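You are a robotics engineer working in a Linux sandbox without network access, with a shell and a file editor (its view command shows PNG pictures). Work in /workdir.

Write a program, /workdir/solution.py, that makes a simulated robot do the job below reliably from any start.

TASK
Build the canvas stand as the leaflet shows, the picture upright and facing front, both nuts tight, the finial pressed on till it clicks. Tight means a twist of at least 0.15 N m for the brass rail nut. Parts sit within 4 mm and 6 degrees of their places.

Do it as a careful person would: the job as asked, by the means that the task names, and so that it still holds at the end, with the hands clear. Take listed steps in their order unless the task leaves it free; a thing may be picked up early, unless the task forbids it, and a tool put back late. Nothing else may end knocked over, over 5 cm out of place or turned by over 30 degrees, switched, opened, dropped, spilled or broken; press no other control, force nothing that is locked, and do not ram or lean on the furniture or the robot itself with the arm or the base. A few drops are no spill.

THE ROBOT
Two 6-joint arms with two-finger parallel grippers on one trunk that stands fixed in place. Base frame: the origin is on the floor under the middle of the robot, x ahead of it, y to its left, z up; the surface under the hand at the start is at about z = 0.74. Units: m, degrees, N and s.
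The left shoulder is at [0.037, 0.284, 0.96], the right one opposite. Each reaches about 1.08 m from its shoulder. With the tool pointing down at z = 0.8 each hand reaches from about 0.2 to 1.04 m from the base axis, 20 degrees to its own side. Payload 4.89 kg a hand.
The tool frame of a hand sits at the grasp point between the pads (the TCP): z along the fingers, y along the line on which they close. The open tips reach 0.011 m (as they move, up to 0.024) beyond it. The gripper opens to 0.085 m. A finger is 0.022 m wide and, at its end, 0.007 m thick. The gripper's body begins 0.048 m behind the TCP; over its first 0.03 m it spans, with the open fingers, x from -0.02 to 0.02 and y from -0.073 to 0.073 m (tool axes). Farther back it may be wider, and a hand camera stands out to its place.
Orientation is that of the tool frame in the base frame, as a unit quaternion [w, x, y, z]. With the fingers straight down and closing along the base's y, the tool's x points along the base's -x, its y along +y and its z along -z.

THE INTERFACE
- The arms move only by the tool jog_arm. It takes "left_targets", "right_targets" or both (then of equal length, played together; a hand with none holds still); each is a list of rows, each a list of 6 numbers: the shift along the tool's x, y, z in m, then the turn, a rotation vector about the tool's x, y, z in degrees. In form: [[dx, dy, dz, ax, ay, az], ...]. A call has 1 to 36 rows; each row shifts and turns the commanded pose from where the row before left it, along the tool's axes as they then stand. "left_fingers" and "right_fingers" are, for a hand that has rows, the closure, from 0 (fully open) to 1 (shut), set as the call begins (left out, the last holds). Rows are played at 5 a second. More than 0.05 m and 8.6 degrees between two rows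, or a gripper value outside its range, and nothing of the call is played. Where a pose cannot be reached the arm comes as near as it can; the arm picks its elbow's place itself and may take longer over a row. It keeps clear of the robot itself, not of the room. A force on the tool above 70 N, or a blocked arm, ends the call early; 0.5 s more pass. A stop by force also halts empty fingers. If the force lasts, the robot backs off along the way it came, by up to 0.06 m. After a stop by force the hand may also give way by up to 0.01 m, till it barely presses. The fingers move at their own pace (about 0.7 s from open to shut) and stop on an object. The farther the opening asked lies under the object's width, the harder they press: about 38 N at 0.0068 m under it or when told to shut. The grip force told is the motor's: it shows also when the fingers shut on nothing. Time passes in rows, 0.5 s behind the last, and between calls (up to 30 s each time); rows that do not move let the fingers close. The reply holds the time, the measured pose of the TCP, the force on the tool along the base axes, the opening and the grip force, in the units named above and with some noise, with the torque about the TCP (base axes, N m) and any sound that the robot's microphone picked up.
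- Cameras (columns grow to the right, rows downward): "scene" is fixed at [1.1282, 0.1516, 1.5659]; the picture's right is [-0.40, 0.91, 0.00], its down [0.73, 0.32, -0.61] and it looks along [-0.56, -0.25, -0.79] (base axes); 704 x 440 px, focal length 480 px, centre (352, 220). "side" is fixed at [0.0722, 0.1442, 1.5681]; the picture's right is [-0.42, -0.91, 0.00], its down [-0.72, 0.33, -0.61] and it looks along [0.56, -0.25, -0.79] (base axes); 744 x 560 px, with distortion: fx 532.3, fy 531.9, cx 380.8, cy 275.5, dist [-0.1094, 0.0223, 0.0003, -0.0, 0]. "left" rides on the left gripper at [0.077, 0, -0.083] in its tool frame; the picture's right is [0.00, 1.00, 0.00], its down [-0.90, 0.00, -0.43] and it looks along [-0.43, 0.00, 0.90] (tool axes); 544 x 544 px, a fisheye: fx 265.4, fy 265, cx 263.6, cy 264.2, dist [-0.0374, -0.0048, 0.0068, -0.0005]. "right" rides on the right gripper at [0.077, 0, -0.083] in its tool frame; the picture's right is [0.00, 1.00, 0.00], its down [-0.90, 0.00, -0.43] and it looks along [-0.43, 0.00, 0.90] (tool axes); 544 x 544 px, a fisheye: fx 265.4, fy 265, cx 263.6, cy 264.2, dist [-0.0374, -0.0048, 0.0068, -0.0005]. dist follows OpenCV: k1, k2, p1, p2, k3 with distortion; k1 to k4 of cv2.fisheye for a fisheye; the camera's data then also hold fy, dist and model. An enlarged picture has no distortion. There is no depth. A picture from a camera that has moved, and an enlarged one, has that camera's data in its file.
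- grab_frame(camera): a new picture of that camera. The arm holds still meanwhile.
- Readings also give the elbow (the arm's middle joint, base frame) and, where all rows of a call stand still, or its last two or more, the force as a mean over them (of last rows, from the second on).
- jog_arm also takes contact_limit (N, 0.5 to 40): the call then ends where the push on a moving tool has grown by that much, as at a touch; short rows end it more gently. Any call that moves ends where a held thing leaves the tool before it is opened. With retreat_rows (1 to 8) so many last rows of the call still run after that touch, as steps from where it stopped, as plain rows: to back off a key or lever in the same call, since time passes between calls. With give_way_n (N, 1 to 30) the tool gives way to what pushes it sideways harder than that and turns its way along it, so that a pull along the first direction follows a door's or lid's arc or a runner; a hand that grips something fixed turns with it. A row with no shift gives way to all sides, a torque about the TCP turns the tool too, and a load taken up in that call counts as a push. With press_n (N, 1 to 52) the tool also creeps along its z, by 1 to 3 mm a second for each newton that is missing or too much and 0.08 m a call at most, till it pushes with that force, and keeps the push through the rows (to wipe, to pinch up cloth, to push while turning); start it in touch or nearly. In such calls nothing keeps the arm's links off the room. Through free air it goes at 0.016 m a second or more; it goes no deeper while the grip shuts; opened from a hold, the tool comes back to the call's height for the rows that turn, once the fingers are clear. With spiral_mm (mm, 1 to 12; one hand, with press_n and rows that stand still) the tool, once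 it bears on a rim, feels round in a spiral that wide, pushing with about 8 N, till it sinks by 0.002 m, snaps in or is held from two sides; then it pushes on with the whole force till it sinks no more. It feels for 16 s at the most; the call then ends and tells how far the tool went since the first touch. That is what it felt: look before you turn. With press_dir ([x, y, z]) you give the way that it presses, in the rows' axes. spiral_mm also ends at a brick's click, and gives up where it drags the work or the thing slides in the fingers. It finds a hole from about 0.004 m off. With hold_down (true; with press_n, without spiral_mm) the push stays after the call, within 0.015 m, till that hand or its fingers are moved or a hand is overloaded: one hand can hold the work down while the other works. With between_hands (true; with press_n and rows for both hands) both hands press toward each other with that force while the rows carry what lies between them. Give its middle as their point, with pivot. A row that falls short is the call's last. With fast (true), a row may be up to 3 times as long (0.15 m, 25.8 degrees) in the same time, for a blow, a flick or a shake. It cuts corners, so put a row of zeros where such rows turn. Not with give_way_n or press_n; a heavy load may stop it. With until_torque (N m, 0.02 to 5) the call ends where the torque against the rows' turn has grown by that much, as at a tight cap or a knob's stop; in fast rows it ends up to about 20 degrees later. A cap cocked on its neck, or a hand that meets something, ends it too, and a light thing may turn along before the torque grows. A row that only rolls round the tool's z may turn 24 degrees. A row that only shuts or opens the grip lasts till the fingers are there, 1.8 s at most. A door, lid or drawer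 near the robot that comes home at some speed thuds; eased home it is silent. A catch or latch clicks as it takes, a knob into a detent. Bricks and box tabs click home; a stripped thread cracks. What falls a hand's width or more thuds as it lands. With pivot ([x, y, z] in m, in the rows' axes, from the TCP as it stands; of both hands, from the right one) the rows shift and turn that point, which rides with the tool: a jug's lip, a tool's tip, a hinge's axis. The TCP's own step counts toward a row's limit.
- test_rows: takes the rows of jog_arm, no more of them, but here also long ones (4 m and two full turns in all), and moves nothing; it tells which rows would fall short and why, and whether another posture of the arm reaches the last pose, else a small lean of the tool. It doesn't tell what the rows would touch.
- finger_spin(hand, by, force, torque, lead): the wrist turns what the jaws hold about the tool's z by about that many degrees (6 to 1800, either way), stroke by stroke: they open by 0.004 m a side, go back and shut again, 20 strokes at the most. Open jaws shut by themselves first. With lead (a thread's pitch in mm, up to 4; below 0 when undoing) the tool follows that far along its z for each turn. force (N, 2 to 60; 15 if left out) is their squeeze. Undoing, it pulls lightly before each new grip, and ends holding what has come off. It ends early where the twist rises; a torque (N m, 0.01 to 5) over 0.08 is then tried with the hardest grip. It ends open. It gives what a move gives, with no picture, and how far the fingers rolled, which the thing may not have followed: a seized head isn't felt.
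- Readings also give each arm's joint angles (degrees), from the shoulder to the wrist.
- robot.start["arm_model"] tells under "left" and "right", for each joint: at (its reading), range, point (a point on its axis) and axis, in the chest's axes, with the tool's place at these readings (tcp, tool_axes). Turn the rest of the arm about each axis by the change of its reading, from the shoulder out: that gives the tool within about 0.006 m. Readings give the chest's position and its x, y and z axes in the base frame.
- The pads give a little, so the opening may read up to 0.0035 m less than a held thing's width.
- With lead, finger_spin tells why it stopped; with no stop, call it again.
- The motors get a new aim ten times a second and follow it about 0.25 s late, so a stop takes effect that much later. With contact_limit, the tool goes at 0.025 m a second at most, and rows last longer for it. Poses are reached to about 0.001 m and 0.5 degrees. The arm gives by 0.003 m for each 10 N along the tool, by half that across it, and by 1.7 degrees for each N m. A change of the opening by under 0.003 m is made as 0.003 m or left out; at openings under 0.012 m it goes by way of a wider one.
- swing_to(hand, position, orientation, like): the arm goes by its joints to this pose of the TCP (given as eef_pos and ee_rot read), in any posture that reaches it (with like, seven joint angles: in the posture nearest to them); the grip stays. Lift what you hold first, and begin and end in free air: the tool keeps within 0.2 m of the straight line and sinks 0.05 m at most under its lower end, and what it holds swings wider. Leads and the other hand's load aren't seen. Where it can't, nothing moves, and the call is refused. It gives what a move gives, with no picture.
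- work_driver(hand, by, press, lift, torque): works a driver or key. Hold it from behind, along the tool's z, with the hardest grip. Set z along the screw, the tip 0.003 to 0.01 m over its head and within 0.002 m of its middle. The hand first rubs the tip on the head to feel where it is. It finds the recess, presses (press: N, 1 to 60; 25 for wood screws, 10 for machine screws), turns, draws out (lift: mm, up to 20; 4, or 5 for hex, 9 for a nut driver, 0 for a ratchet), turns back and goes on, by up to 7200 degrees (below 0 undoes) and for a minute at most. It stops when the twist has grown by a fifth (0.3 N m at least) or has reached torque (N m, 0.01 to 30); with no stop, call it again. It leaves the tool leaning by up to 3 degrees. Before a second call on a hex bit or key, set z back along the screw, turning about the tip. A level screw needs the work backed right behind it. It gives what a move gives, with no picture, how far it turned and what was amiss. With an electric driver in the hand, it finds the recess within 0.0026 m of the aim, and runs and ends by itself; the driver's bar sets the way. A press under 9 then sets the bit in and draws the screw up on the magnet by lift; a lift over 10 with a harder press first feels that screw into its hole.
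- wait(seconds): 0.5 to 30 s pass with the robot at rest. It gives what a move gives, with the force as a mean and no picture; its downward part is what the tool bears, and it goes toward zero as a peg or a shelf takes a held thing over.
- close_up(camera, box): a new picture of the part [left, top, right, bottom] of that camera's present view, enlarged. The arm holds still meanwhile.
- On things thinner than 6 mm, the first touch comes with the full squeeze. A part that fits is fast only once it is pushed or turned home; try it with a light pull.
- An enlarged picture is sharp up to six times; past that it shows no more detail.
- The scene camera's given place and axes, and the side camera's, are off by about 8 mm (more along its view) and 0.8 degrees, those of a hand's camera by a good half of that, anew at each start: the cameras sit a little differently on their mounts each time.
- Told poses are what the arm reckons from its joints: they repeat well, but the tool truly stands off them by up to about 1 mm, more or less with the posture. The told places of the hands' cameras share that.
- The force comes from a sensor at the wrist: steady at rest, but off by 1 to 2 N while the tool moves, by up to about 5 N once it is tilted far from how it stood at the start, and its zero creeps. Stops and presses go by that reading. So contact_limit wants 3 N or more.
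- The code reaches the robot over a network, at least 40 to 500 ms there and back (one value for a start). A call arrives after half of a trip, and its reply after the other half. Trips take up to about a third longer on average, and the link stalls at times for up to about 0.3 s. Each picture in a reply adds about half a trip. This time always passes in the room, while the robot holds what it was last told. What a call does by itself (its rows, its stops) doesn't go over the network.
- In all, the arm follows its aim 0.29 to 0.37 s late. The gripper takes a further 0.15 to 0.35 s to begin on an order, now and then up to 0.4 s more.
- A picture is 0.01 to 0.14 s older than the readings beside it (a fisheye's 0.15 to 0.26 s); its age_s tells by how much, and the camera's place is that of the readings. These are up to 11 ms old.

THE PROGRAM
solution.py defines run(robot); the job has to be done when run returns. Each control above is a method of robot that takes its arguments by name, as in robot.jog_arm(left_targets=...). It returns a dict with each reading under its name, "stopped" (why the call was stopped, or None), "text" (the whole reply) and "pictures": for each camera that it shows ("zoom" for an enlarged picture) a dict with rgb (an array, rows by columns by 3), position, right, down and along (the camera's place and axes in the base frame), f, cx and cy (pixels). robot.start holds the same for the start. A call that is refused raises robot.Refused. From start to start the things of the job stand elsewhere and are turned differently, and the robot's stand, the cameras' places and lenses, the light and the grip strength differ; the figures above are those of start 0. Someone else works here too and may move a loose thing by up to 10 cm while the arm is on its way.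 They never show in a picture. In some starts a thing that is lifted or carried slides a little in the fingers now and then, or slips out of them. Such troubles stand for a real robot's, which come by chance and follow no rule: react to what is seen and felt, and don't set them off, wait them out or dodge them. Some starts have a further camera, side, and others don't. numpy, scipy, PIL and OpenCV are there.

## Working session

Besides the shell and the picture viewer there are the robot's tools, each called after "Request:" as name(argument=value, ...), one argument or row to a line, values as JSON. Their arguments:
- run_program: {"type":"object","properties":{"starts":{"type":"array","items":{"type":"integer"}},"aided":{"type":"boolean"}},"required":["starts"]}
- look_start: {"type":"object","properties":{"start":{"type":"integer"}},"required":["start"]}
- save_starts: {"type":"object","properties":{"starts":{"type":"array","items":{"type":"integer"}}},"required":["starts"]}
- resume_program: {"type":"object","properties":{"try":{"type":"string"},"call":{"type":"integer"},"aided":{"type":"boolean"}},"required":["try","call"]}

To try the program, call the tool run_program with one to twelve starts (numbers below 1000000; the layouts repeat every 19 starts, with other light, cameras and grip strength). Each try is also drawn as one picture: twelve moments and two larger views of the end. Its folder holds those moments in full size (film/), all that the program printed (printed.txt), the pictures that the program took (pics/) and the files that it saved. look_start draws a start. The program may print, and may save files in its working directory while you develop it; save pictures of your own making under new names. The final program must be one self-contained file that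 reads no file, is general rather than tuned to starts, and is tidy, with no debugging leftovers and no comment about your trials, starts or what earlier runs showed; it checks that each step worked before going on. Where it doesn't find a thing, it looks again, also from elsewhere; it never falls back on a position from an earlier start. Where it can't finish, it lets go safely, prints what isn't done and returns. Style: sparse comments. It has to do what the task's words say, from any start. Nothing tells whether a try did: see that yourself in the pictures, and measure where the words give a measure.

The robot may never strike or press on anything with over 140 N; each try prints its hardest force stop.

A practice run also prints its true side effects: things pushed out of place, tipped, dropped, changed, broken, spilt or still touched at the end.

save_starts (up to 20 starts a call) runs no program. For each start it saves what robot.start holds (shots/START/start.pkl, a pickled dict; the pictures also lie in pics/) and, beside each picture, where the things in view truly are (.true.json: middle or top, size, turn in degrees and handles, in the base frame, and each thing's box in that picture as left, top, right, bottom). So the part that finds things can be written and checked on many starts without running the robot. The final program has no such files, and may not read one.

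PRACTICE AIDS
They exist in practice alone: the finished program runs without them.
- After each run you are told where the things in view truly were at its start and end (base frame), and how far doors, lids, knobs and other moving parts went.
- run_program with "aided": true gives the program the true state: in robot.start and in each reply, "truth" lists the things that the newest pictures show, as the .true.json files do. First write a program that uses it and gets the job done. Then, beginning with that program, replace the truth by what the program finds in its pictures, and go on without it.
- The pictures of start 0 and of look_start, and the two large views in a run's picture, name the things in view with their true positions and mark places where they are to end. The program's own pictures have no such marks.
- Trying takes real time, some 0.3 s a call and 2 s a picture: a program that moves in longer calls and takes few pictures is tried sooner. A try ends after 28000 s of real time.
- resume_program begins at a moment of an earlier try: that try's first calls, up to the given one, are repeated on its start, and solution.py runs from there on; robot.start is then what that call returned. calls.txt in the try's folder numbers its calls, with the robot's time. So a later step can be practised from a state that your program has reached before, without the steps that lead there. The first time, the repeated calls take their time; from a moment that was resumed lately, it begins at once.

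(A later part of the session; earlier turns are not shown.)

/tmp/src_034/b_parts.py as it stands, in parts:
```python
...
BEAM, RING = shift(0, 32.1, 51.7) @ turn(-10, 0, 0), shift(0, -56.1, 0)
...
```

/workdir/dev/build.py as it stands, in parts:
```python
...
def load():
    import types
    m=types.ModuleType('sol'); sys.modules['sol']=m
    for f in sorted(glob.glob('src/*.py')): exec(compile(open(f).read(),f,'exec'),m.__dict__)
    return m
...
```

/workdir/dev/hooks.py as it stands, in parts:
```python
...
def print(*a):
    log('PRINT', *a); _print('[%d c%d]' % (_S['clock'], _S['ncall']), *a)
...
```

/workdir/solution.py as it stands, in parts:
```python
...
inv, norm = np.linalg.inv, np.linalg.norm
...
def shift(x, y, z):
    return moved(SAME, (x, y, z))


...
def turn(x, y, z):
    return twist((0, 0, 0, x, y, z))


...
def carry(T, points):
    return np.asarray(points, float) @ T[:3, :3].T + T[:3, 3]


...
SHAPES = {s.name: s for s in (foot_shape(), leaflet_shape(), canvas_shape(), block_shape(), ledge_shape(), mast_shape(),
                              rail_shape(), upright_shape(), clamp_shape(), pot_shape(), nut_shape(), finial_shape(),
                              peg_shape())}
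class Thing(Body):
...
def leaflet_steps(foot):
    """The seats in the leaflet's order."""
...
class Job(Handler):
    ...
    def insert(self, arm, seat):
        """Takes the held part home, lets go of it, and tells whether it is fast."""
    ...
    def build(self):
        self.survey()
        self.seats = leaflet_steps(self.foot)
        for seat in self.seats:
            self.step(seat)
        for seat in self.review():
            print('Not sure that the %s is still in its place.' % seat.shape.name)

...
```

Request:
run_program(
  starts=[1061,1062,1063,1064,1065,1066,1067,1068,1069,1070,1072,1073],
)

```text
start 1061: the program ran to its end; ended at 1424 s after 549 calls; force stops 0; side effects: none; picture: runs/034_start1061/film.png
truly, at the start (base frame, m): easel foot middle [0.626, -0.125, 0.767], turned -175.0 degrees; easel upright middle [0.773, -0.056, 0.747], turned 178.0 degrees; ledge peg middle [0.87, 0.043, 0.758], turned 14.0 degrees; easel upright middle [0.844, -0.105, 0.747], turned -169.0 degrees; ledge peg middle [0.55, 0.011, 0.758], turned -110.0 degrees; canvas ledge middle [0.455, -0.11, 0.751], turned -90.0 degrees; easel top rail middle [0.976, -0.118, 0.747], turned -80.0 degrees; easel mast middle [0.909, -0.18, 0.746], turned 179.0 degrees; little sunset canvas middle [0.369, -0.282, 0.838], turned 70.0 degrees; canvas clamp middle [0.35, -0.13, 0.752], turned -174.0 degrees; blue dipper pot middle [0.374, -0.027, 0.765], turned 167.0 degrees; brass rail nut middle [0.684, 0.033, 0.747], turned -86.0 degrees; brass rail nut middle [0.597, 0.014, 0.747], turned 104.0 degrees; mast finial middle [0.467, 0.029, 0.752], turned -71.0 degrees; leaflet middle [0.65, -0.341, 0.873], turned -180.0 degrees; slotted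 canvas block middle [0.369, -0.282, 0.756], turned -110.0 degrees
truly, at the end (base frame, m): easel foot middle [0.626, -0.127, 0.767], turned -176.0 degrees; easel upright middle [0.711, -0.166, 0.865], turned -177.0 degrees; ledge peg middle [0.71, -0.149, 0.814], turned 2.0 degrees; easel upright middle [0.548, -0.179, 0.865], turned -176.0 degrees; ledge peg middle [0.547, -0.162, 0.814], turned -178.0 degrees; canvas ledge middle [0.628, -0.154, 0.833], turned -176.0 degrees; easel top rail middle [0.63, -0.189, 0.951], turned 4.0 degrees; easel mast middle [0.63, -0.181, 0.909], turned -176.0 degrees; little sunset canvas middle [0.627, -0.162, 0.927], turned -176.0 degrees; canvas clamp middle [0.63, -0.189, 1.02], turned -176.0 degrees; blue dipper pot middle [0.621, -0.071, 0.781], turned -9.0 degrees; brass rail nut middle [0.712, -0.185, 0.965], turned 65.0 degrees; brass rail nut middle [0.549, -0.197, 0.965], turned 129.0 degrees; mast finial middle [0.632, -0.209, 1.057], turned -22.0 degrees; leaflet middle [0.605, -0.539, 0.873], turned 0.0 degrees
The canvas stand is built.

start 1062: the program ran to its end; ended at 1403 s after 562 calls; force stops 0; side effects: none; picture: runs/034_start1062/film.png
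truly, at the start (base frame, m): easel foot middle [0.609, -0.083, 0.767], turned -4.0 degrees; easel upright middle [0.763, -0.039, 0.747], turned -178.0 degrees; ledge peg middle [0.662, 0.084, 0.758], turned -70.0 degrees; easel upright middle [0.8, -0.055, 0.747], turned -180.0 degrees; ledge peg middle [0.808, 0.103, 0.758], turned 12.0 degrees; canvas ledge middle [0.429, -0.071, 0.751], turned -96.0 degrees; easel top rail middle [0.9, -0.019, 0.747], turned 95.0 degrees; easel mast middle [0.85, -0.054, 0.746], turned 180.0 degrees; little sunset canvas middle [0.315, -0.173, 0.838], turned 90.0 degrees; canvas clamp middle [0.283, 0.072, 0.752], turned 109.0 degrees; blue dipper pot middle [0.425, 0.084, 0.765], turned 104.0 degrees; brass rail nut middle [0.62, 0.053, 0.747], turned -74.0 degrees; brass rail nut middle [0.537, 0.097, 0.747], turned -12.0 degrees; mast finial middle [0.518, 0.045, 0.752], turned 91.0 degrees; leaflet middle [0.6, -0.291, 0.873], turned -180.0 degrees; leaflet middle [0.555, -0.489, 0.873], turned 0.0 degrees
truly, at the end (base frame, m): easel foot middle [0.609, -0.082, 0.767], turned -4.0 degrees; easel upright middle [0.53, -0.03, 0.865], turned -4.0 degrees; ledge peg middle [0.529, -0.047, 0.814], turned -161.0 degrees; easel upright middle [0.694, -0.041, 0.865], turned 176.0 degrees; ledge peg middle [0.693, -0.058, 0.814], turned 170.0 degrees; canvas ledge middle [0.61, -0.054, 0.833], turned -4.0 degrees; easel top rail middle [0.613, -0.019, 0.951], turned -4.0 degrees; easel mast middle [0.612, -0.027, 0.909], turned 176.0 degrees; little sunset canvas middle [0.612, -0.046, 0.927], turned -4.0 degrees; canvas clamp middle [0.613, -0.019, 1.019], turned -3.0 degrees; blue dipper pot middle [0.605, -0.137, 0.781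], turned 100.0 degrees; brass rail nut middle [0.695, -0.022, 0.965], turned -117.0 degrees; brass rail nut middle [0.531, -0.012, 0.965], turned -11.0 degrees; mast finial middle [0.613, 0.001, 1.057], turned 7.0 degrees; leaflet middle [0.555, -0.489, 0.873], turned 0.0 degrees
truly, parts that move: brown carton right bottom flap turns from 90 (shut) to 0 (open) degrees: -0 at the start, -0 to -0 on the way, -0 at the end
The canvas stand is built.

start 1063: the program ran to its end; ended at 1448 s after 559 calls; force stops 0; side effects: none; picture: runs/034_start1063/film.png
truly, at the start (base frame, m): easel foot middle [0.663, -0.015, 0.767], turned -178.0 degrees; easel upright middle [0.8, -0.005, 0.747], turned -180.0 degrees; ledge peg middle [0.789, 0.149, 0.758], turned -112.0 degrees; easel upright middle [0.859, 0.009, 0.747], turned 180.0 degrees; ledge peg middle [0.51, -0.025, 0.758], turned 106.0 degrees; canvas ledge middle [0.455, -0.01, 0.751], turned -90.0 degrees; easel top rail middle [0.978, 0.041, 0.747], turned -97.0 degrees; easel mast middle [0.907, 0.003, 0.746], turned 176.0 degrees; little sunset canvas middle [0.366, -0.107, 0.838], turned 78.0 degrees; canvas clamp middle [0.362, 0.016, 0.752], turned 156.0 degrees; blue dipper pot middle [0.341, 0.131, 0.765], turned -165.0 degrees; brass rail nut middle [0.652, 0.138, 0.747], turned 142.0 degrees; brass rail nut middle [0.591, 0.137, 0.747], turned 97.0 degrees; mast finial middle [0.462, 0.126, 0.752], turned -154.0 degrees; leaflet middle [0.65, -0.241, 0.873], turned -180.0 degrees; leaflet middle [0.605, -0.439, 0.873], turned 0.0 degrees
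truly, at the end (base frame, m): easel foot middle [0.663, -0.017, 0.767], turned -177.0 degrees; easel upright middle [0.747, -0.059, 0.865], turned -178.0 degrees; ledge peg middle [0.746, -0.042, 0.814], turned 25.0 degrees; easel upright middle [0.583, -0.067, 0.865], turned -178.0 degrees; ledge peg middle [0.583, -0.05, 0.814], turned -180.0 degrees; canvas ledge middle [0.664, -0.044, 0.833], turned -177.0 degrees; easel top rail middle [0.666, -0.08, 0.951], turned -177.0 degrees; easel mast middle [0.666, -0.071, 0.909], turned -177.0 degrees; little sunset canvas middle [0.665, -0.052, 0.927], turned -177.0 degrees; canvas clamp middle [0.666, -0.079, 1.019], turned -177.0 degrees; blue dipper pot middle [0.66, 0.039, 0.781], turned 17.0 degrees; brass rail nut middle [0.584, -0.085, 0.965], turned -141.0 degrees; brass rail nut middle [0.748, -0.077, 0.965], turned -120.0 degrees; mast finial middle [0.667, -0.099, 1.057], turned -60.0 degrees
Setback: the part left the fingers
Setback: the part left the fingers
The canvas stand is built.

start 1064: the program ran to its end; ended at 1442 s after 546 calls; force stops 0; side effects: none; picture: runs/034_start1064/film.png
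truly, at the start (base frame, m): easel foot middle [0.594, -0.184, 0.767], turned -178.0 degrees; easel upright middle [0.741, -0.134, 0.747], turned 175.0 degrees; ledge peg middle [0.665, -0.021, 0.758], turned 99.0 degrees; easel upright middle [0.795, -0.171, 0.747], turned -176.0 degrees; ledge peg middle [0.49, 0.024, 0.758], turned 22.0 degrees; canvas ledge middle [0.406, -0.16, 0.751], turned -90.0 degrees; easel top rail middle [0.915, -0.095, 0.747], turned 84.0 degrees; easel mast middle [0.839, -0.168, 0.746], turned 180.0 degrees; little sunset canvas middle [0.31, -0.187, 0.838], turned 65.0 degrees; canvas clamp middle [0.299, -0.039, 0.752], turned -119.0 degrees; blue dipper pot middle [0.404, -0.01, 0.765], turned -62.0 degrees; brass rail nut middle [0.626, -0.018, 0.747], turned -102.0 degrees; brass rail nut middle [0.55, -0.034, 0.747], turned 113.0 degrees; mast finial middle [0.47, -0.05, 0.752], turned -63.0 degrees; leaflet middle [0.6, -0.39, 0.873], turned -180.0 degrees; leaflet middle [0.555, -0.589, 0.873], turned 0.0 degrees
truly, at the end (base frame, m): easel foot middle [0.593, -0.186, 0.767], turned -178.0 degrees; easel upright middle [0.677, -0.229, 0.865], turned -178.0 degrees; ledge peg middle [0.513, -0.218, 0.814], turned -180.0 degrees; easel upright middle [0.513, -0.235, 0.865], turned -178.0 degrees; ledge peg middle [0.677, -0.212, 0.814], turned -171.0 degrees; canvas ledge middle [0.595, -0.213, 0.833], turned -178.0 degrees; easel top rail middle [0.596, -0.249, 0.95], turned 2.0 degrees; easel mast middle [0.595, -0.241, 0.908], turned -178.0 degrees; little sunset canvas middle [0.594, -0.221, 0.927], turned -178.0 degrees; canvas clamp middle [0.595, -0.249, 1.019], turned -178.0 degrees; blue dipper pot middle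 [0.592, -0.13, 0.781], turned 120.0 degrees; brass rail nut middle [0.678, -0.248, 0.965], turned 51.0 degrees; brass rail nut middle [0.514, -0.254, 0.965], turned 110.0 degrees; mast finial middle [0.596, -0.269, 1.057], turned 119.0 degrees; leaflet middle [0.555, -0.589, 0.873], turned 0.0 degrees
truly, parts that move: brown carton right bottom flap turns from 90 (shut) to 0 (open) degrees: -0 at the start, -0 to -0 on the way, -0 at the end
Setback: the upright is not where it was
The canvas stand is built.

start 1065: the program ran to its end; ended at 1813 s after 601 calls; force stops 0; side effects: none; picture: runs/034_start1065/film.png
truly, at the start (base frame, m): easel foot middle [0.653, -0.158, 0.767], turned 175.0 degrees; easel upright middle [0.8, -0.155, 0.747], turned -180.0 degrees; ledge peg middle [0.497, 0.011, 0.758], turned 74.0 degrees; easel upright middle [0.848, -0.143, 0.747], turned 178.0 degrees; ledge peg middle [0.384, -0.059, 0.758], turned -115.0 degrees; canvas ledge middle [0.482, -0.165, 0.751], turned -96.0 degrees; easel top rail middle [0.983, -0.246, 0.747], turned 81.0 degrees; easel mast middle [0.915, -0.173, 0.746], turned -178.0 degrees; little sunset canvas middle [0.363, -0.256, 0.838], turned 90.0 degrees; canvas clamp middle [0.388, -0.129, 0.752], turned 106.0 degrees; blue dipper pot middle [0.325, 0.008, 0.765], turned -80.0 degrees; brass rail nut middle [0.683, -0.018, 0.747], turned -39.0 degrees; brass rail nut middle [0.598, -0.02, 0.747], turned 72.0 degrees; mast finial middle [0.542, -0.025, 0.752], turned 90.0 degrees; leaflet middle [0.65, -0.39, 0.873], turned -180.0 degrees; leaflet middle [0.605, -0.589, 0.873], turned 0.0 degrees
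truly, at the end (base frame, m): easel foot middle [0.653, -0.161, 0.767], turned 174.0 degrees; easel upright middle [0.567, -0.198, 0.865], turned 174.0 degrees; ledge peg middle [0.731, -0.198, 0.814], turned -163.0 degrees; easel upright middle [0.73, -0.215, 0.865], turned 174.0 degrees; ledge peg middle [0.569, -0.181, 0.814], turned 18.0 degrees; canvas ledge middle [0.65, -0.188, 0.833], turned 174.0 degrees; easel top rail middle [0.646, -0.223, 0.951], turned -6.0 degrees; easel mast middle [0.648, -0.215, 0.908], turned 174.0 degrees; little sunset canvas middle [0.649, -0.196, 0.927], turned 174.0 degrees; canvas clamp middle [0.647, -0.223, 1.019], turned 174.0 degrees; blue dipper pot middle [0.659, -0.105, 0.781], turned 7.0 degrees; brass rail nut middle [0.728, -0.234, 0.965], turned 97.0 degrees; brass rail nut middle [0.566, -0.217, 0.965], turned 162.0 degrees; mast finial middle [0.645, -0.243, 1.057], turned -168.0 degrees; leaflet middle [0.605, -0.589, 0.873], turned 0.0 degrees
truly, parts that move: brown carton back top flap turns from 90 (shut) to 0 (open) degrees: 0 at the start, 0 to 0 on the way, 0 at the end
Setback: the part left the fingers
The canvas stand is built.

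start 1066: the program ran to its end; ended at 1566 s after 534 calls; force stops 0; side effects: none; picture: runs/034_start1066/film.png
truly, at the start (base frame, m): easel foot middle [0.542, -0.127, 0.767], turned 179.0 degrees; easel upright middle [0.698, -0.057, 0.747], turned 174.0 degrees; ledge peg middle [0.644, 0.005, 0.758], turned -26.0 degrees; easel upright middle [0.75, -0.105, 0.747], turned -180.0 degrees; ledge peg middle [0.849, -0.249, 0.758], turned 70.0 degrees; canvas ledge middle [0.348, -0.049, 0.751], turned -93.0 degrees; easel top rail middle [0.876, -0.051, 0.747], turned 91.0 degrees; easel mast middle [0.795, -0.096, 0.746], turned -178.0 degrees; little sunset canvas middle [0.251, -0.232, 0.838], turned 119.0 degrees; canvas clamp middle [0.267, -0.042, 0.752], turned -98.0 degrees; blue dipper pot middle [0.246, 0.033, 0.765], turned -103.0 degrees; brass rail nut middle [0.58, 0.002, 0.747], turned 66.0 degrees; brass rail nut middle [0.52, 0.02, 0.747], turned -164.0 degrees; mast finial middle [0.441, 0.017, 0.752], turned 40.0 degrees; leaflet middle [0.551, -0.35, 0.873], turned 179.0 degrees; leaflet middle [0.505, -0.542, 0.873], turned -1.0 degrees
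truly, at the end (base frame, m): easel foot middle [0.543, -0.129, 0.767], turned 178.0 degrees; easel upright middle [0.623, -0.177, 0.865], turned 178.0 degrees; ledge peg middle [0.624, -0.16, 0.814], turned -1.0 degrees; easel upright middle [0.46, -0.172, 0.865], turned 178.0 degrees; ledge peg middle [0.46, -0.156, 0.814], turned -4.0 degrees; canvas ledge middle [0.542, -0.156, 0.833], turned 178.0 degrees; easel top rail middle [0.541, -0.191, 0.951], turned -2.0 degrees; easel mast middle [0.541, -0.183, 0.909], turned 178.0 degrees; little sunset canvas middle [0.542, -0.163, 0.927], turned 178.0 degrees; canvas clamp middle [0.541, -0.19, 1.019], turned 178.0 degrees; blue dipper pot middle [0.544, -0.072, 0.781], turned 1.0 degrees; brass rail nut middle [0.622, -0.195, 0.965], turned -122.0 degrees; brass rail nut middle [0.459, -0.19, 0.965], turned -179.0 degrees; mast finial middle [0.541, -0.21, 1.057], turned 61.0 degrees; leaflet middle [0.505, -0.542, 0.873], turned -1.0 degrees
truly, parts that move: brown carton right wall turns from 90 (shut) to 0 (open) degrees: 2 at the start, 2 to 2 on the way, 2 at the end
Setback: the nut is not where it was
The canvas stand is built.

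start 1067: the program ran to its end; ended at 1371 s after 505 calls; force stops 0; side effects: none; picture: runs/034_start1067/film.png
truly, at the start (base frame, m): easel foot middle [0.589, 0.021, 0.767], turned -176.0 degrees; easel upright middle [0.751, 0.046, 0.747], turned 178.0 degrees; ledge peg middle [0.71, 0.15, 0.758], turned 154.0 degrees; easel upright middle [0.795, 0.064, 0.747], turned 179.0 degrees; ledge peg middle [0.667, 0.203, 0.758], turned 127.0 degrees; canvas ledge middle [0.408, 0.055, 0.751], turned -92.0 degrees; easel top rail middle [0.933, 0.116, 0.747], turned -88.0 degrees; easel mast middle [0.852, 0.066, 0.746], turned -177.0 degrees; little sunset canvas middle [0.304, -0.009, 0.838], turned 76.0 degrees; canvas clamp middle [0.312, 0.106, 0.752], turned -102.0 degrees; blue dipper pot middle [0.29, 0.186, 0.765], turned -122.0 degrees; brass rail nut middle [0.618, 0.198, 0.747], turned 148.0 degrees; brass rail nut middle [0.559, 0.188, 0.747], turned 71.0 degrees; mast finial middle [0.495, 0.185, 0.752], turned -155.0 degrees; leaflet middle [0.6, -0.191, 0.873], turned -180.0 degrees; leaflet middle [0.557, -0.389, 0.873], turned 0.0 degrees
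truly, at the end (base frame, m): easel foot middle [0.59, 0.019, 0.767], turned -176.0 degrees; easel upright middle [0.675, -0.021, 0.865], turned -177.0 degrees; ledge peg middle [0.511, -0.016, 0.814], turned -175.0 degrees; easel upright middle [0.512, -0.033, 0.865], turned -176.0 degrees; ledge peg middle [0.674, -0.004, 0.814], turned -178.0 degrees; canvas ledge middle [0.592, -0.008, 0.833], turned -176.0 degrees; easel top rail middle [0.594, -0.043, 0.951], turned 4.0 degrees; easel mast middle [0.594, -0.035, 0.909], turned -176.0 degrees; little sunset canvas middle [0.592, -0.016, 0.928], turned -176.0 degrees; canvas clamp middle [0.595, -0.043, 1.019], turned -175.0 degrees; blue dipper pot middle [0.586, 0.075, 0.781], turned 63.0 degrees; brass rail nut middle [0.513, -0.051, 0.965], turned -49.0 degrees; brass rail nut middle [0.676, -0.039, 0.965], turned 84.0 degrees; mast finial middle [0.596, -0.063, 1.057], turned -6.0 degrees
truly, parts that move: brown carton right bottom flap turns from 90 (shut) to 0 (open) degrees: -0 at the start, -0 to -0 on the way, -0 at the end
The canvas stand is built.

start 1068: the program ran to its end; ended at 1472 s after 543 calls; force stops 0; side effects: none; picture: runs/034_start1068/film.png
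truly, at the start (base frame, m): easel foot middle [0.532, -0.162, 0.767], turned 175.0 degrees; easel upright middle [0.683, -0.13, 0.747], turned -177.0 degrees; ledge peg middle [0.74, -0.008, 0.758], turned -125.0 degrees; easel upright middle [0.734, -0.158, 0.747], turned -180.0 degrees; ledge peg middle [0.619, -0.01, 0.758], turned -42.0 degrees; canvas ledge middle [0.346, -0.141, 0.751], turned -84.0 degrees; easel top rail middle [0.88, -0.105, 0.747], turned 93.0 degrees; easel mast middle [0.798, -0.183, 0.746], turned 178.0 degrees; little sunset canvas middle [0.254, -0.322, 0.838], turned 107.0 degrees; canvas clamp middle [0.22, -0.12, 0.752], turned -84.0 degrees; blue dipper pot middle [0.237, -0.03, 0.765], turned 158.0 degrees; brass rail nut middle [0.55, -0.016, 0.747], turned -86.0 degrees; brass rail nut middle [0.5, 0.003, 0.747], turned 76.0 degrees; mast finial middle [0.432, -0.033, 0.752], turned 98.0 degrees; leaflet middle [0.55, -0.382, 0.873], turned 179.0 degrees; leaflet middle [0.505, -0.589, 0.873], turned 0.0 degrees
truly, at the end (base frame, m): easel foot middle [0.532, -0.163, 0.767], turned 175.0 degrees; easel upright middle [0.61, -0.216, 0.865], turned 174.0 degrees; ledge peg middle [0.448, -0.185, 0.814], turned 168.0 degrees; easel upright middle [0.447, -0.202, 0.865], turned 174.0 degrees; ledge peg middle [0.611, -0.199, 0.814], turned 16.0 degrees; canvas ledge middle [0.53, -0.19, 0.833], turned 175.0 degrees; easel top rail middle [0.527, -0.225, 0.951], turned -5.0 degrees; easel mast middle [0.528, -0.217, 0.909], turned 175.0 degrees; little sunset canvas middle [0.529, -0.198, 0.927], turned 175.0 degrees; canvas clamp middle [0.527, -0.225, 1.02], turned 175.0 degrees; blue dipper pot middle [0.537, -0.107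, 0.781], turned -101.0 degrees; brass rail nut middle [0.446, -0.22, 0.965], turned -19.0 degrees; brass rail nut middle [0.608, -0.234, 0.965], turned -151.0 degrees; mast finial middle [0.526, -0.245, 1.057], turned 21.0 degrees; leaflet middle [0.505, -0.589, 0.873], turned 0.0 degrees
truly, parts that move: brown carton right top flap turns from 90 (shut) to 0 (open) degrees: -0 at the start, -0 to -0 on the way, -0 at the end
The canvas stand is built.

start 1069: the simulator could not run this start; take another

start 1070: the program ran to its end; ended at 1321 s after 520 calls; force stops 0; side effects: none; picture: runs/034_start1070/film.png
truly, at the start (base frame, m): easel foot middle [0.65, -0.02, 0.767], turned -180.0 degrees; easel upright middle [0.811, 0.035, 0.747], turned 178.0 degrees; ledge peg middle [0.698, 0.112, 0.758], turned 142.0 degrees; easel upright middle [0.856, 0.043, 0.747], turned -177.0 degrees; ledge peg middle [0.74, 0.117, 0.758], turned -157.0 degrees; canvas ledge middle [0.453, -0.023, 0.751], turned -94.0 degrees; easel top rail middle [0.964, 0.017, 0.747], turned -96.0 degrees; easel mast middle [0.905, -0.023, 0.746], turned -179.0 degrees; little sunset canvas middle [0.359, -0.14, 0.838], turned 77.0 degrees; canvas clamp middle [0.353, 0.009, 0.752], turned -174.0 degrees; blue dipper pot middle [0.351, 0.112, 0.765], turned 38.0 degrees; brass rail nut middle [0.652, 0.147, 0.747], turned 17.0 degrees; brass rail nut middle [0.562, 0.138, 0.747], turned 111.0 degrees; mast finial middle [0.478, 0.145, 0.752], turned 111.0 degrees; leaflet middle [0.65, -0.241, 0.873], turned -180.0 degrees; slotted canvas block middle [0.359, -0.14, 0.756], turned -103.0 degrees
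truly, at the end (base frame, m): easel foot middle [0.65, -0.022, 0.767], turned -180.0 degrees; easel upright middle [0.732, -0.068, 0.865], turned 180.0 degrees; ledge peg middle [0.568, -0.052, 0.814], turned 174.0 degrees; easel upright middle [0.568, -0.069, 0.865], turned 180.0 degrees; ledge peg middle [0.732, -0.051, 0.814], turned 157.0 degrees; canvas ledge middle [0.65, -0.05, 0.833], turned -180.0 degrees; easel top rail middle [0.65, -0.085, 0.951], turned 0.0 degrees; easel mast middle [0.65, -0.077, 0.909], turned -180.0 degrees; little sunset canvas middle [0.649, -0.058, 0.927], turned -180.0 degrees; canvas clamp middle [0.65, -0.084, 1.02], turned -179.0 degrees; blue dipper pot middle [0.65, 0.034, 0.781], turned -142.0 degrees; brass rail nut middle [0.732, -0.086, 0.965], turned 170.0 degrees; brass rail nut middle [0.569, -0.087, 0.965], turned -87.0 degrees; mast finial middle [0.65, -0.104, 1.057], turned -153.0 degrees
The canvas stand is built.

start 1072: the program ran to its end; ended at 1427 s after 553 calls; force stops 0; side effects: none; picture: runs/034_start1072/film.png
truly, at the start (base frame, m): easel foot middle [0.579, -0.073, 0.767], turned -173.0 degrees; easel upright middle [0.746, -0.066, 0.747], turned -169.0 degrees; ledge peg middle [0.802, 0.094, 0.758], turned 56.0 degrees; easel upright middle [0.8, -0.055, 0.747], turned -180.0 degrees; ledge peg middle [0.636, 0.123, 0.758], turned -19.0 degrees; canvas ledge middle [0.402, -0.033, 0.751], turned 87.0 degrees; easel top rail middle [0.927, -0.007, 0.747], turned -80.0 degrees; easel mast middle [0.849, -0.043, 0.746], turned -179.0 degrees; little sunset canvas middle [0.314, -0.128, 0.838], turned 87.0 degrees; canvas clamp middle [0.279, -0.012, 0.752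], turned 169.0 degrees; blue dipper pot middle [0.294, 0.081, 0.765], turned -108.0 degrees; brass rail nut middle [0.654, 0.071, 0.747], turned -123.0 degrees; brass rail nut middle [0.566, 0.065, 0.747], turned 97.0 degrees; mast finial middle [0.464, 0.08, 0.752], turned 89.0 degrees; leaflet middle [0.6, -0.29, 0.873], turned -180.0 degrees; leaflet middle [0.555, -0.489, 0.873], turned 0.0 degrees
truly, at the end (base frame, m): easel foot middle [0.58, -0.076, 0.767], turned -173.0 degrees; easel upright middle [0.667, -0.112, 0.865], turned -173.0 degrees; ledge peg middle [0.502, -0.115, 0.814], turned 180.0 degrees; easel upright middle [0.504, -0.132, 0.865], turned -174.0 degrees; ledge peg middle [0.664, -0.094, 0.814], turned 9.0 degrees; canvas ledge middle [0.583, -0.103, 0.833], turned -173.0 degrees; easel top rail middle [0.587, -0.138, 0.951], turned 7.0 degrees; easel mast middle [0.586, -0.13, 0.908], turned -173.0 degrees; little sunset canvas middle [0.584, -0.111, 0.928], turned -173.0 degrees; canvas clamp middle [0.587, -0.138, 1.019], turned -173.0 degrees; blue dipper pot middle [0.573, -0.02, 0.781], turned 78.0 degrees; brass rail nut middle [0.507, -0.15, 0.965], turned -6.0 degrees; brass rail nut middle [0.669, -0.13, 0.965], turned 42.0 degrees; mast finial middle [0.589, -0.158, 1.057], turned -168.0 degrees; leaflet middle [0.555, -0.489, 0.873], turned 0.0 degrees
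truly, parts that move: brown carton right wall turns from 90 (shut) to 0 (open) degrees: 2 at the start, 2 to 2 on the way, 2 at the end
Setback: the finial is not where it was
The canvas stand is built.

start 1073: the program ran to its end; ended at 1388 s after 551 calls; force stops 0; side effects: none; picture: runs/034_start1073/film.png
truly, at the start (base frame, m): easel foot middle [0.611, -0.128, 0.767], turned 177.0 degrees; easel upright middle [0.761, -0.07, 0.747], turned -177.0 degrees; ledge peg middle [0.471, -0.101, 0.758], turned -15.0 degrees; easel upright middle [0.8, -0.105, 0.747], turned -180.0 degrees; ledge peg middle [0.546, 0.052, 0.758], turned 149.0 degrees; canvas ledge middle [0.405, -0.11, 0.751], turned -90.0 degrees; easel top rail middle [0.921, -0.066, 0.747], turned -86.0 degrees; easel mast middle [0.848, -0.115, 0.746], turned 177.0 degrees; little sunset canvas middle [0.293, -0.168, 0.838], turned 87.0 degrees; canvas clamp middle [0.331, -0.042, 0.752], turned -91.0 degrees; blue dipper pot middle [0.327, 0.054, 0.765], turned 149.0 degrees; brass rail nut middle [0.615, 0.017, 0.747], turned -103.0 degrees; brass rail nut middle [0.522, 0.004, 0.747], turned -5.0 degrees; mast finial middle [0.451, 0.052, 0.752], turned 61.0 degrees; leaflet middle [0.6, -0.341, 0.873], turned -180.0 degrees; leaflet middle [0.555, -0.539, 0.873], turned 0.0 degrees
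truly, at the end (base frame, m): easel foot middle [0.612, -0.13, 0.767], turned 176.0 degrees; easel upright middle [0.69, -0.181, 0.865], turned 175.0 degrees; ledge peg middle [0.528, -0.154, 0.814], turned 3.0 degrees; easel upright middle [0.527, -0.171, 0.865], turned 176.0 degrees; ledge peg middle [0.692, -0.164, 0.814], turned -162.0 degrees; canvas ledge middle [0.61, -0.157, 0.833], turned 176.0 degrees; easel top rail middle [0.607, -0.193, 0.951], turned -4.0 degrees; easel mast middle [0.608, -0.185, 0.909], turned 176.0 degrees; little sunset canvas middle [0.609, -0.166, 0.927], turned 176.0 degrees; canvas clamp middle [0.608, -0.192, 1.02], turned 177.0 degrees; blue dipper pot middle [0.616, -0.074, 0.781], turned -38.0 degrees; brass rail nut middle [0.526, -0.189, 0.965], turned -110.0 degrees; brass rail nut middle [0.689, -0.2, 0.965], turned 34.0 degrees; mast finial middle [0.606, -0.212, 1.057], turned 13.0 degrees; leaflet middle [0.555, -0.539, 0.873], turned 0.0 degrees
truly, parts that move: brown carton right bottom flap turns from 90 (shut) to 0 (open) degrees: -0 at the start, -0 to -0 on the way, -0 at the end; brown carton right top flap turns from 90 (shut) to 0 (open) degrees: -0 at the start, -0 to -0 on the way, -0 at the end
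Setback: the part left the fingers
Setback: the mast is not where it was
The canvas stand is built.
```

```bash
cd /workdir && cmp solution.py runs/034_start1073/solution.py && echo same && cat > /tmp/chk2.py <<'E'
import sys; sys.path.insert(0,'/workdir/dev')
import numpy as np, build
m=build.load()
ends={
1061:"F .626 -.127 .767 -176;U .711 -.166 .865 -177;P .71 -.149 .814;U .548 -.179 .865 -176;P .547 -.162 .814;L .628 -.154 .833 -176;R .63 -.189 .951 4;M .63 -.181 .909 -176;C .627 -.162 .927 -176;K .63 -.189 1.02 -176;O .621 -.071 .781;N .712 -.185 .965;N .549 -.197 .965;I .632 -.209 1.057",
1062:"F .609 -.082 .767 -4;U .53 -.03 .865 -4;P .529 -.047 .814;U .694 -.041 .865 176;P .693 -.058 .814;L .61 -.054 .833 -4;R .613 -.019 .951 -4;M .612 -.027 .909 176;C .612 -.046 .927 -4;K .613 -.019 1.019 -3;O .605 -.137 .781;N .695 -.022 .965;N .531 -.012 .965;I .613 .001 1.057",
1063:"F .663 -.017 .767 -177;U .747 -.059 .865 -178;P .746 -.042 .814;U .583 -.067 .865 -178;P .583 -.05 .814;L .664 -.044 .833 -177;R .666 -.08 .951 -177;M .666 -.071 .909 -177;C .665 -.052 .927 -177;K .666 -.079 1.019 -177;O .66 .039 .781;N .584 -.085 .965;N .748 -.077 .965;I .667 -.099 1.057",
1064:"F .593 -.186 .767 -178;U .677 -.229 .865 -178;P .513 -.218 .814;U .513 -.235 .865 -178;P .677 -.212 .814;L .595 -.213 .833 -178;R .596 -.249 .95 2;M .595 -.241 .908 -178;C .594 -.221 .927 -178;K .595 -.249 1.019 -178;O .592 -.13 .781;N .678 -.248 .965;N .514 -.254 .965;I .596 -.269 1.057",
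1065:"F .653 -.161 .767 174;U .567 -.198 .865 174;P .731 -.198 .814;U .73 -.215 .865 174;P .569 -.181 .814;L .65 -.188 .833 174;R .646 -.223 .951 -6;M .648 -.215 .908 174;C .649 -.196 .927 174;K .647 -.223 1.019 174;O .659 -.105 .781;N .728 -.234 .965;N .566 -.217 .965;I .645 -.243 1.057",
1066:"F .543 -.129 .767 178;U .623 -.177 .865 178;P .624 -.16 .814;U .46 -.172 .865 178;P .46 -.156 .814;L .542 -.156 .833 178;R .541 -.191 .951 -2;M .541 -.183 .909 178;C .542 -.163 .927 178;K .541 -.19 1.019 178;O .544 -.072 .781;N .622 -.195 .965;N .459 -.19 .965;I .541 -.21 1.057",
1067:"F .59 .019 .767 -176;U .675 -.021 .865 -177;P .511 -.016 .814;U .512 -.033 .865 -176;P .674 -.004 .814;L .592 -.008 .833 -176;R .594 -.043 .951 4;M .594 -.035 .909 -176;C .592 -.016 .928 -176;K .595 -.043 1.019 -175;O .586 .075 .781;N .513 -.051 .965;N .676 -.039 .965;I .596 -.063 1.057",
1068:"F .532 -.163 .767 175;U .61 -.216 .865 174;P .448 -.185 .814;U .447 -.202 .865 174;P .611 -.199 .814;L .53 -.19 .833 175;R .527 -.225 .951 -5;M .528 -.217 .909 175;C .529 -.198 .927 175;K .527 -.225 1.02 175;O .537 -.107 .781;N .446 -.22 .965;N .608 -.234 .965;I .526 -.245 1.057",
1070:"F .65 -.022 .767 -180;U .732 -.068 .865 180;P .568 -.052 .814;U .568 -.069 .865 180;P .732 -.051 .814;L .65 -.05 .833 -180;R .65 -.085 .951 0;M .65 -.077 .909 -180;C .649 -.058 .927 -180;K .65 -.084 1.02 -179;O .65 .034 .781;N .732 -.086 .965;N .569 -.087 .965;I .65 -.104 1.057",
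1072:"F .58 -.076 .767 -173;U .667 -.112 .865 -173;P .502 -.115 .814;U .504 -.132 .865 -174;P .664 -.094 .814;L .583 -.103 .833 -173;R .587 -.138 .951 7;M .586 -.13 .908 -173;C .584 -.111 .928 -173;K .587 -.138 1.019 -173;O .573 -.02 .781;N .507 -.15 .965;N .669 -.13 .965;I .589 -.158 1.057",
1073:"F .612 -.13 .767 176;U .69 -.181 .865 175;P .528 -.154 .814;U .527 -.171 .865 176;P .692 -.164 .814;L .61 -.157 .833 176;R .607 -.193 .951 -4;M .608 -.185 .909 176;C .609 -.166 .927 176;K .608 -.192 1.02 177;O .616 -.074 .781;N .526 -.189 .965;N .689 -.2 .965;I .606 -.212 1.057"}
names=dict(U='upright',P='peg',L='ledge',R='rail',M='mast',C='canvas',K='clamp',O='pot',N='nut',I='finial')
foot=m.Thing(m.SHAPES['foot'],m.SAME,None); seats=m.leaflet_steps(foot)
worst={}
for s,t in ends.items():
    it=[x.split() for x in t.split(';')]
    F=m.shift(float(it[0][1])*1000,float(it[0][2])*1000,740)@m.turn(0,0,float(it[0][4]))
    for x in it[1:]:
        p=m.carry(m.inv(F),np.array(x[1:4],float)*1000)
        d=min(m.norm(p-m.carry(z.nominal,z.shape.middle)) for z in seats if z.shape.name==names[x[0]])
        a=abs((float(x[4])-float(it[0][4])+90)%180-90) if len(x)>4 else 0
        w=worst.setdefault(names[x[0]],[0,0]); w[:]=max(w[0],round(float(d),1)),max(w[1],a)
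print(worst)
E
python3 /tmp/chk2.py | tail -3
python3 - <<'E' | tail -1
from PIL import Image
import glob
ss=[1061,1062,1063,1064,1065,1066,1067,1068,1070,1072,1073]
W=Image.new('RGB',(4*450,3*420))
for k,s in enumerate(ss):
    f=sorted(glob.glob(f'/workdir/runs/034_start{s}/pics/*.png'))[-1]
    i=Image.open(f); r=min(450/i.width,420/i.height); W.paste(i.resize((int(i.width*r),int(i.height*r)),Image.LANCZOS),(450*(k%4),420*(k//4)))
W.save('/tmp/m.png')
E
```

```text
same
{'upright': [2.0, 1.0], 'peg': [2.1, 0], 'ledge': [2.2, 0], 'rail': [3.2, 0], 'mast': [2.5, 0], 'canvas': [3.9, 0], 'clamp': [4.7, 1.0], 'pot': [1.3, 0], 'nut': [3.2, 0], 'finial': [4.6, 0]}
```

View /tmp/m.png

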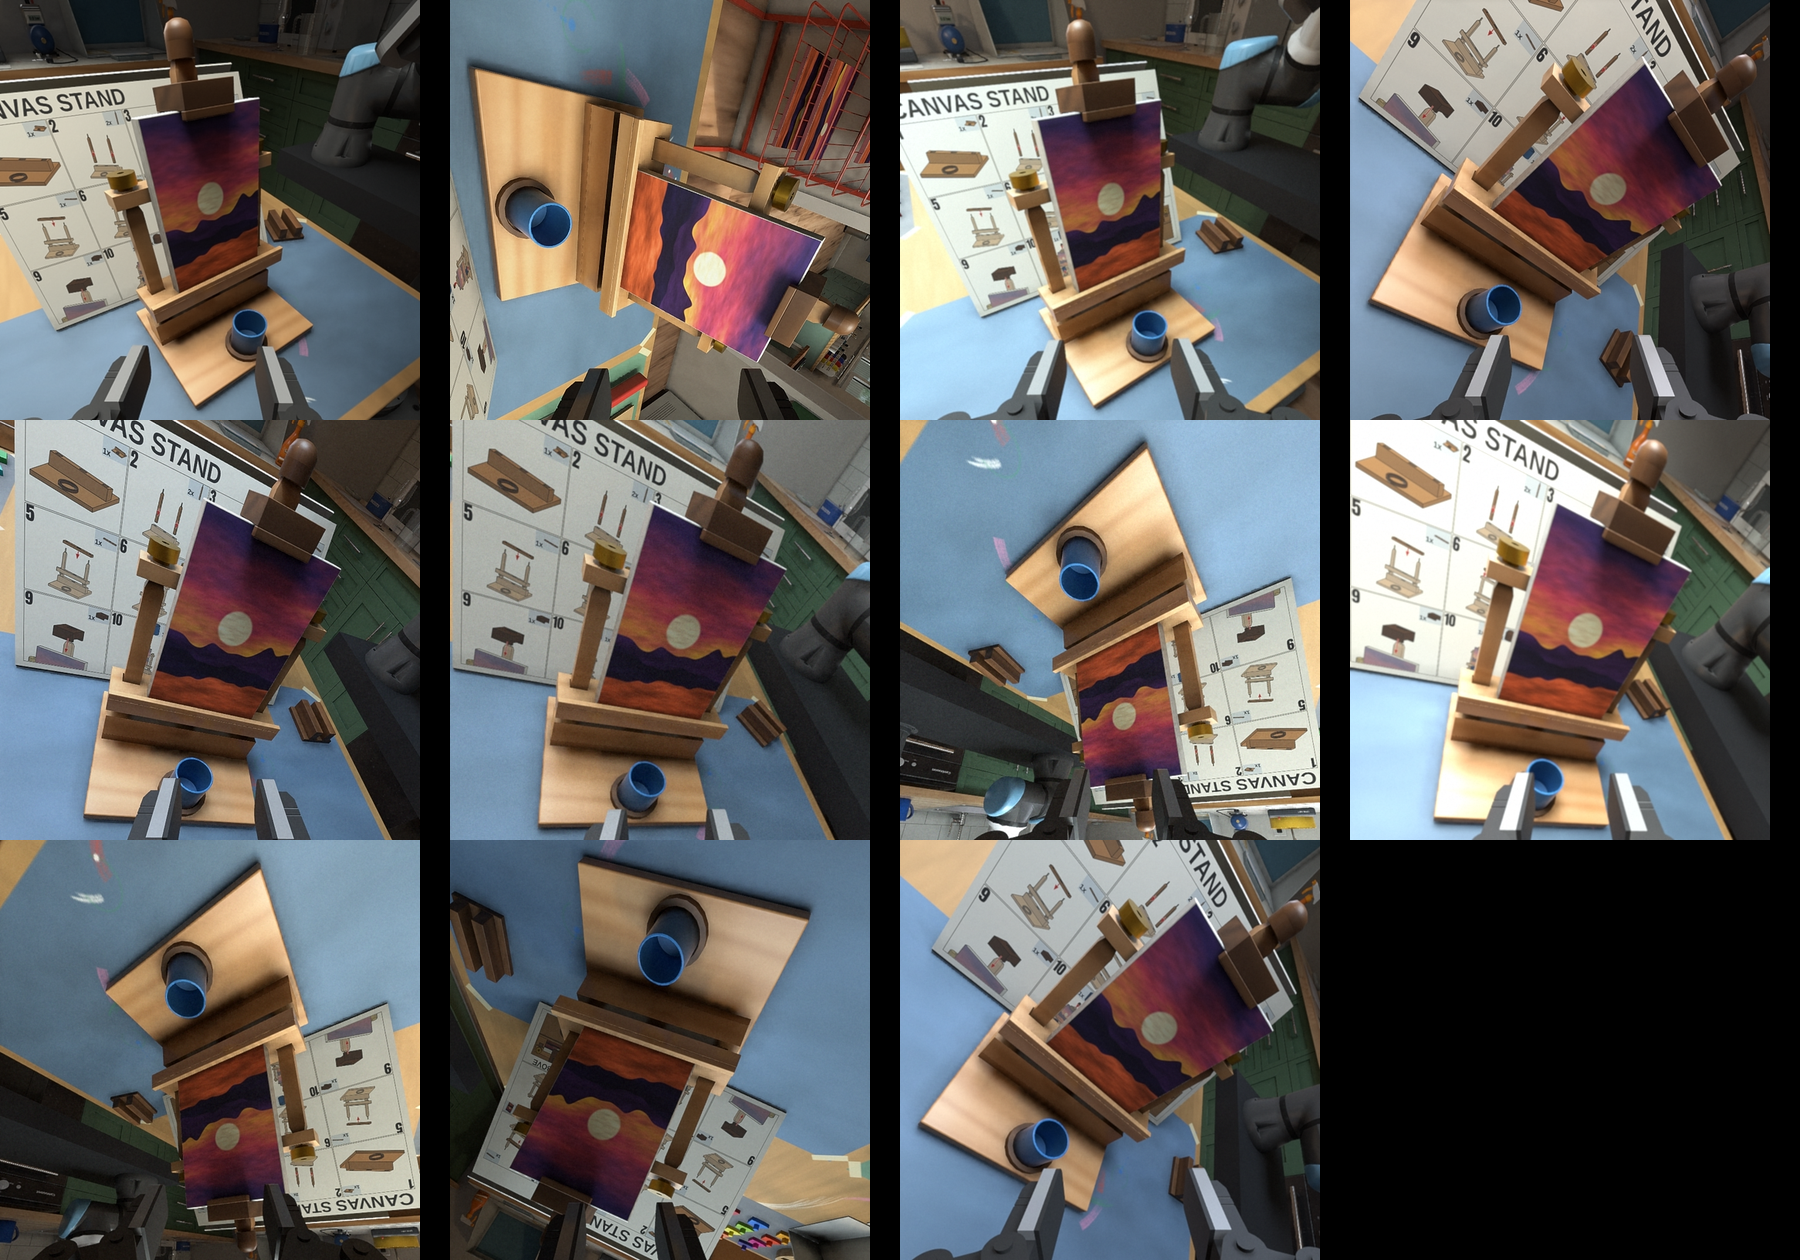

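View /workdir/runs/034_start1062/film.png

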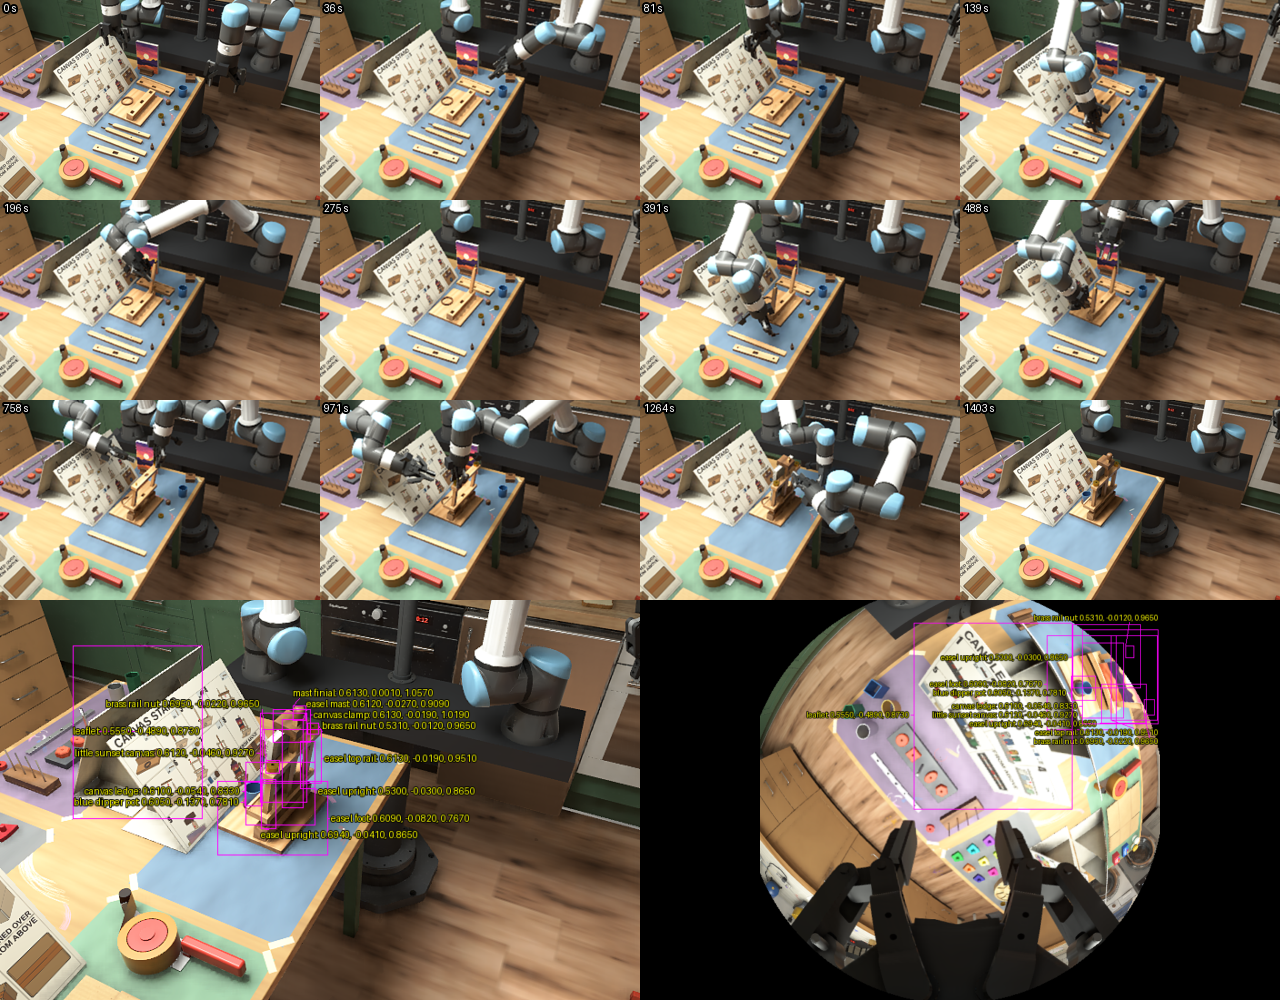

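```bash
cd /workdir; cat >> /tmp/chk2.py <<'E'
np.set_printoptions(precision=1,suppress=True)
rows={}
for s,t in ends.items():
    it=[x.split() for x in t.split(';')]
    F=m.shift(float(it[0][1])*1000,float(it[0][2])*1000,740)@m.turn(0,0,float(it[0][4]))
    for x in it[1:]:
        p=m.carry(m.inv(F),np.array(x[1:4],float)*1000)
        d=min((p-m.carry(z.nominal,z.shape.middle) for z in seats if z.shape.name==names[x[0]]),key=m.norm)
        rows.setdefault(names[x[0]],[]).append(m.BEAM[:3,:3].T@d)
for k,v in rows.items(): v=np.array(v); print(k,'mean (beam axes)',v.mean(0),'sd',v.std(0))
E
python3 /tmp/chk2.py | tail -11; grep -A14 " review " runs/031_start1040/log.txt | tail -14
```

```text
{'upright': [2.0, 1.0], 'peg': [2.1, 0], 'ledge': [2.2, 0], 'rail': [3.2, 0], 'mast': [2.5, 0], 'canvas': [3.9, 0], 'clamp': [4.7, 1.0], 'pot': [1.3, 0], 'nut': [3.2, 0], 'finial': [4.6, 0]}
upright mean (beam axes) [-0.1  1.  -0.4] sd [0.4 0.5 0.1]
peg mean (beam axes) [-0.1 -0.4 -1.1] sd [0.5 0.6 0.1]
ledge mean (beam axes) [-0.1  0.5 -1.7] sd [0.5 0.4 0.1]
rail mean (beam axes) [0.1 2.4 0.1] sd [0.4 0.5 0.3]
mast mean (beam axes) [-0.2  1.7  0.1] sd [0.4 0.4 0.4]
canvas mean (beam axes) [ 0.4  2.4 -2. ] sd [0.5 0.6 0.4]
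clamp mean (beam axes) [-0.1  3.1 -2.1] sd [0.4 0.5 0.5]
pot mean (beam axes) [ 0.1 -0.1 -0. ] sd [0.5 0.4 0.1]
nut mean (beam axes) [-0.2  1.7 -0.2] sd [0.5 0.5 0.1]
finial mean (beam axes) [-0.3  3.3  0.7] sd [0.7 0.5 0.1]
   upright  seat [-0.3  0.   0.2 -0.3  0.1 -1. ] foot [-0.3  0.   0.2 -0.3  0.1 -1. ]
   upright  seat [ 0.2  0.   0.4 -0.3 -0.   0.1] foot [ 0.2  0.   0.4 -0.3 -0.   0.1]
   peg      seat [-0.6 -0.2  0.   0.   1.  -0.1] foot [-0.   0.2  0.3  0.3  0.   0. ]
   peg      seat [ 0.2 -0.3  0.   0.  -0.1  0. ] foot [-0.   0.2  0.3  0.3 -0.   0. ]
   ledge    seat [-0.3  0.7 -0.9  3.9 -0.  -0. ] foot [-0.2  1.  -0.6  3.6 -0.  -0. ]
   rail     seat [-0.   1.1  0.2 -1.1  0.   0. ] foot [ 0.1  2.   0.5 -1.3 -0.   0. ]
   nut      seat [-0.1  0.2  0.5 -0.1 -0.   1. ] foot [-0.1  1.1  0.7 -0.3  0.1  0. ]
   nut      seat [-0.  -0.1  0.4  0.4  0.2 -0.1] foot [ 0.2  0.8  0.8  0.1  0.2 -0. ]
   mast     seat [-0.   0.2  1.2  0.3  0.1  0. ] foot [-0.1 -0.2  1.4 -0.5  0.1  0. ]
   canvas   seat [-0.5  1.1 -0.6  0.5 -0.1 -0.2] foot [-0.7  1.2 -1.2 -0.5  0.  -0.3]
   clamp    seat [ 0.1  0.5 -2.8 -0.5  0.2 -0.1] foot [ 0.4  2.4 -1.4 -0.9  0.2 -0.1]
   pot      seat [-0.2 -0.6 -0.1 -0.1  0.3  0. ] foot [-0.2 -0.6 -0.1 -0.1  0.3  0. ]
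   finial   seat [-0.  -0.2 -0.4  1.6  0.5  0.1] foot [0.3 2.  1.  1.2 0.6 0.1] 0.6s
1593.3 c546 PRINT The canvas stand is built.
```

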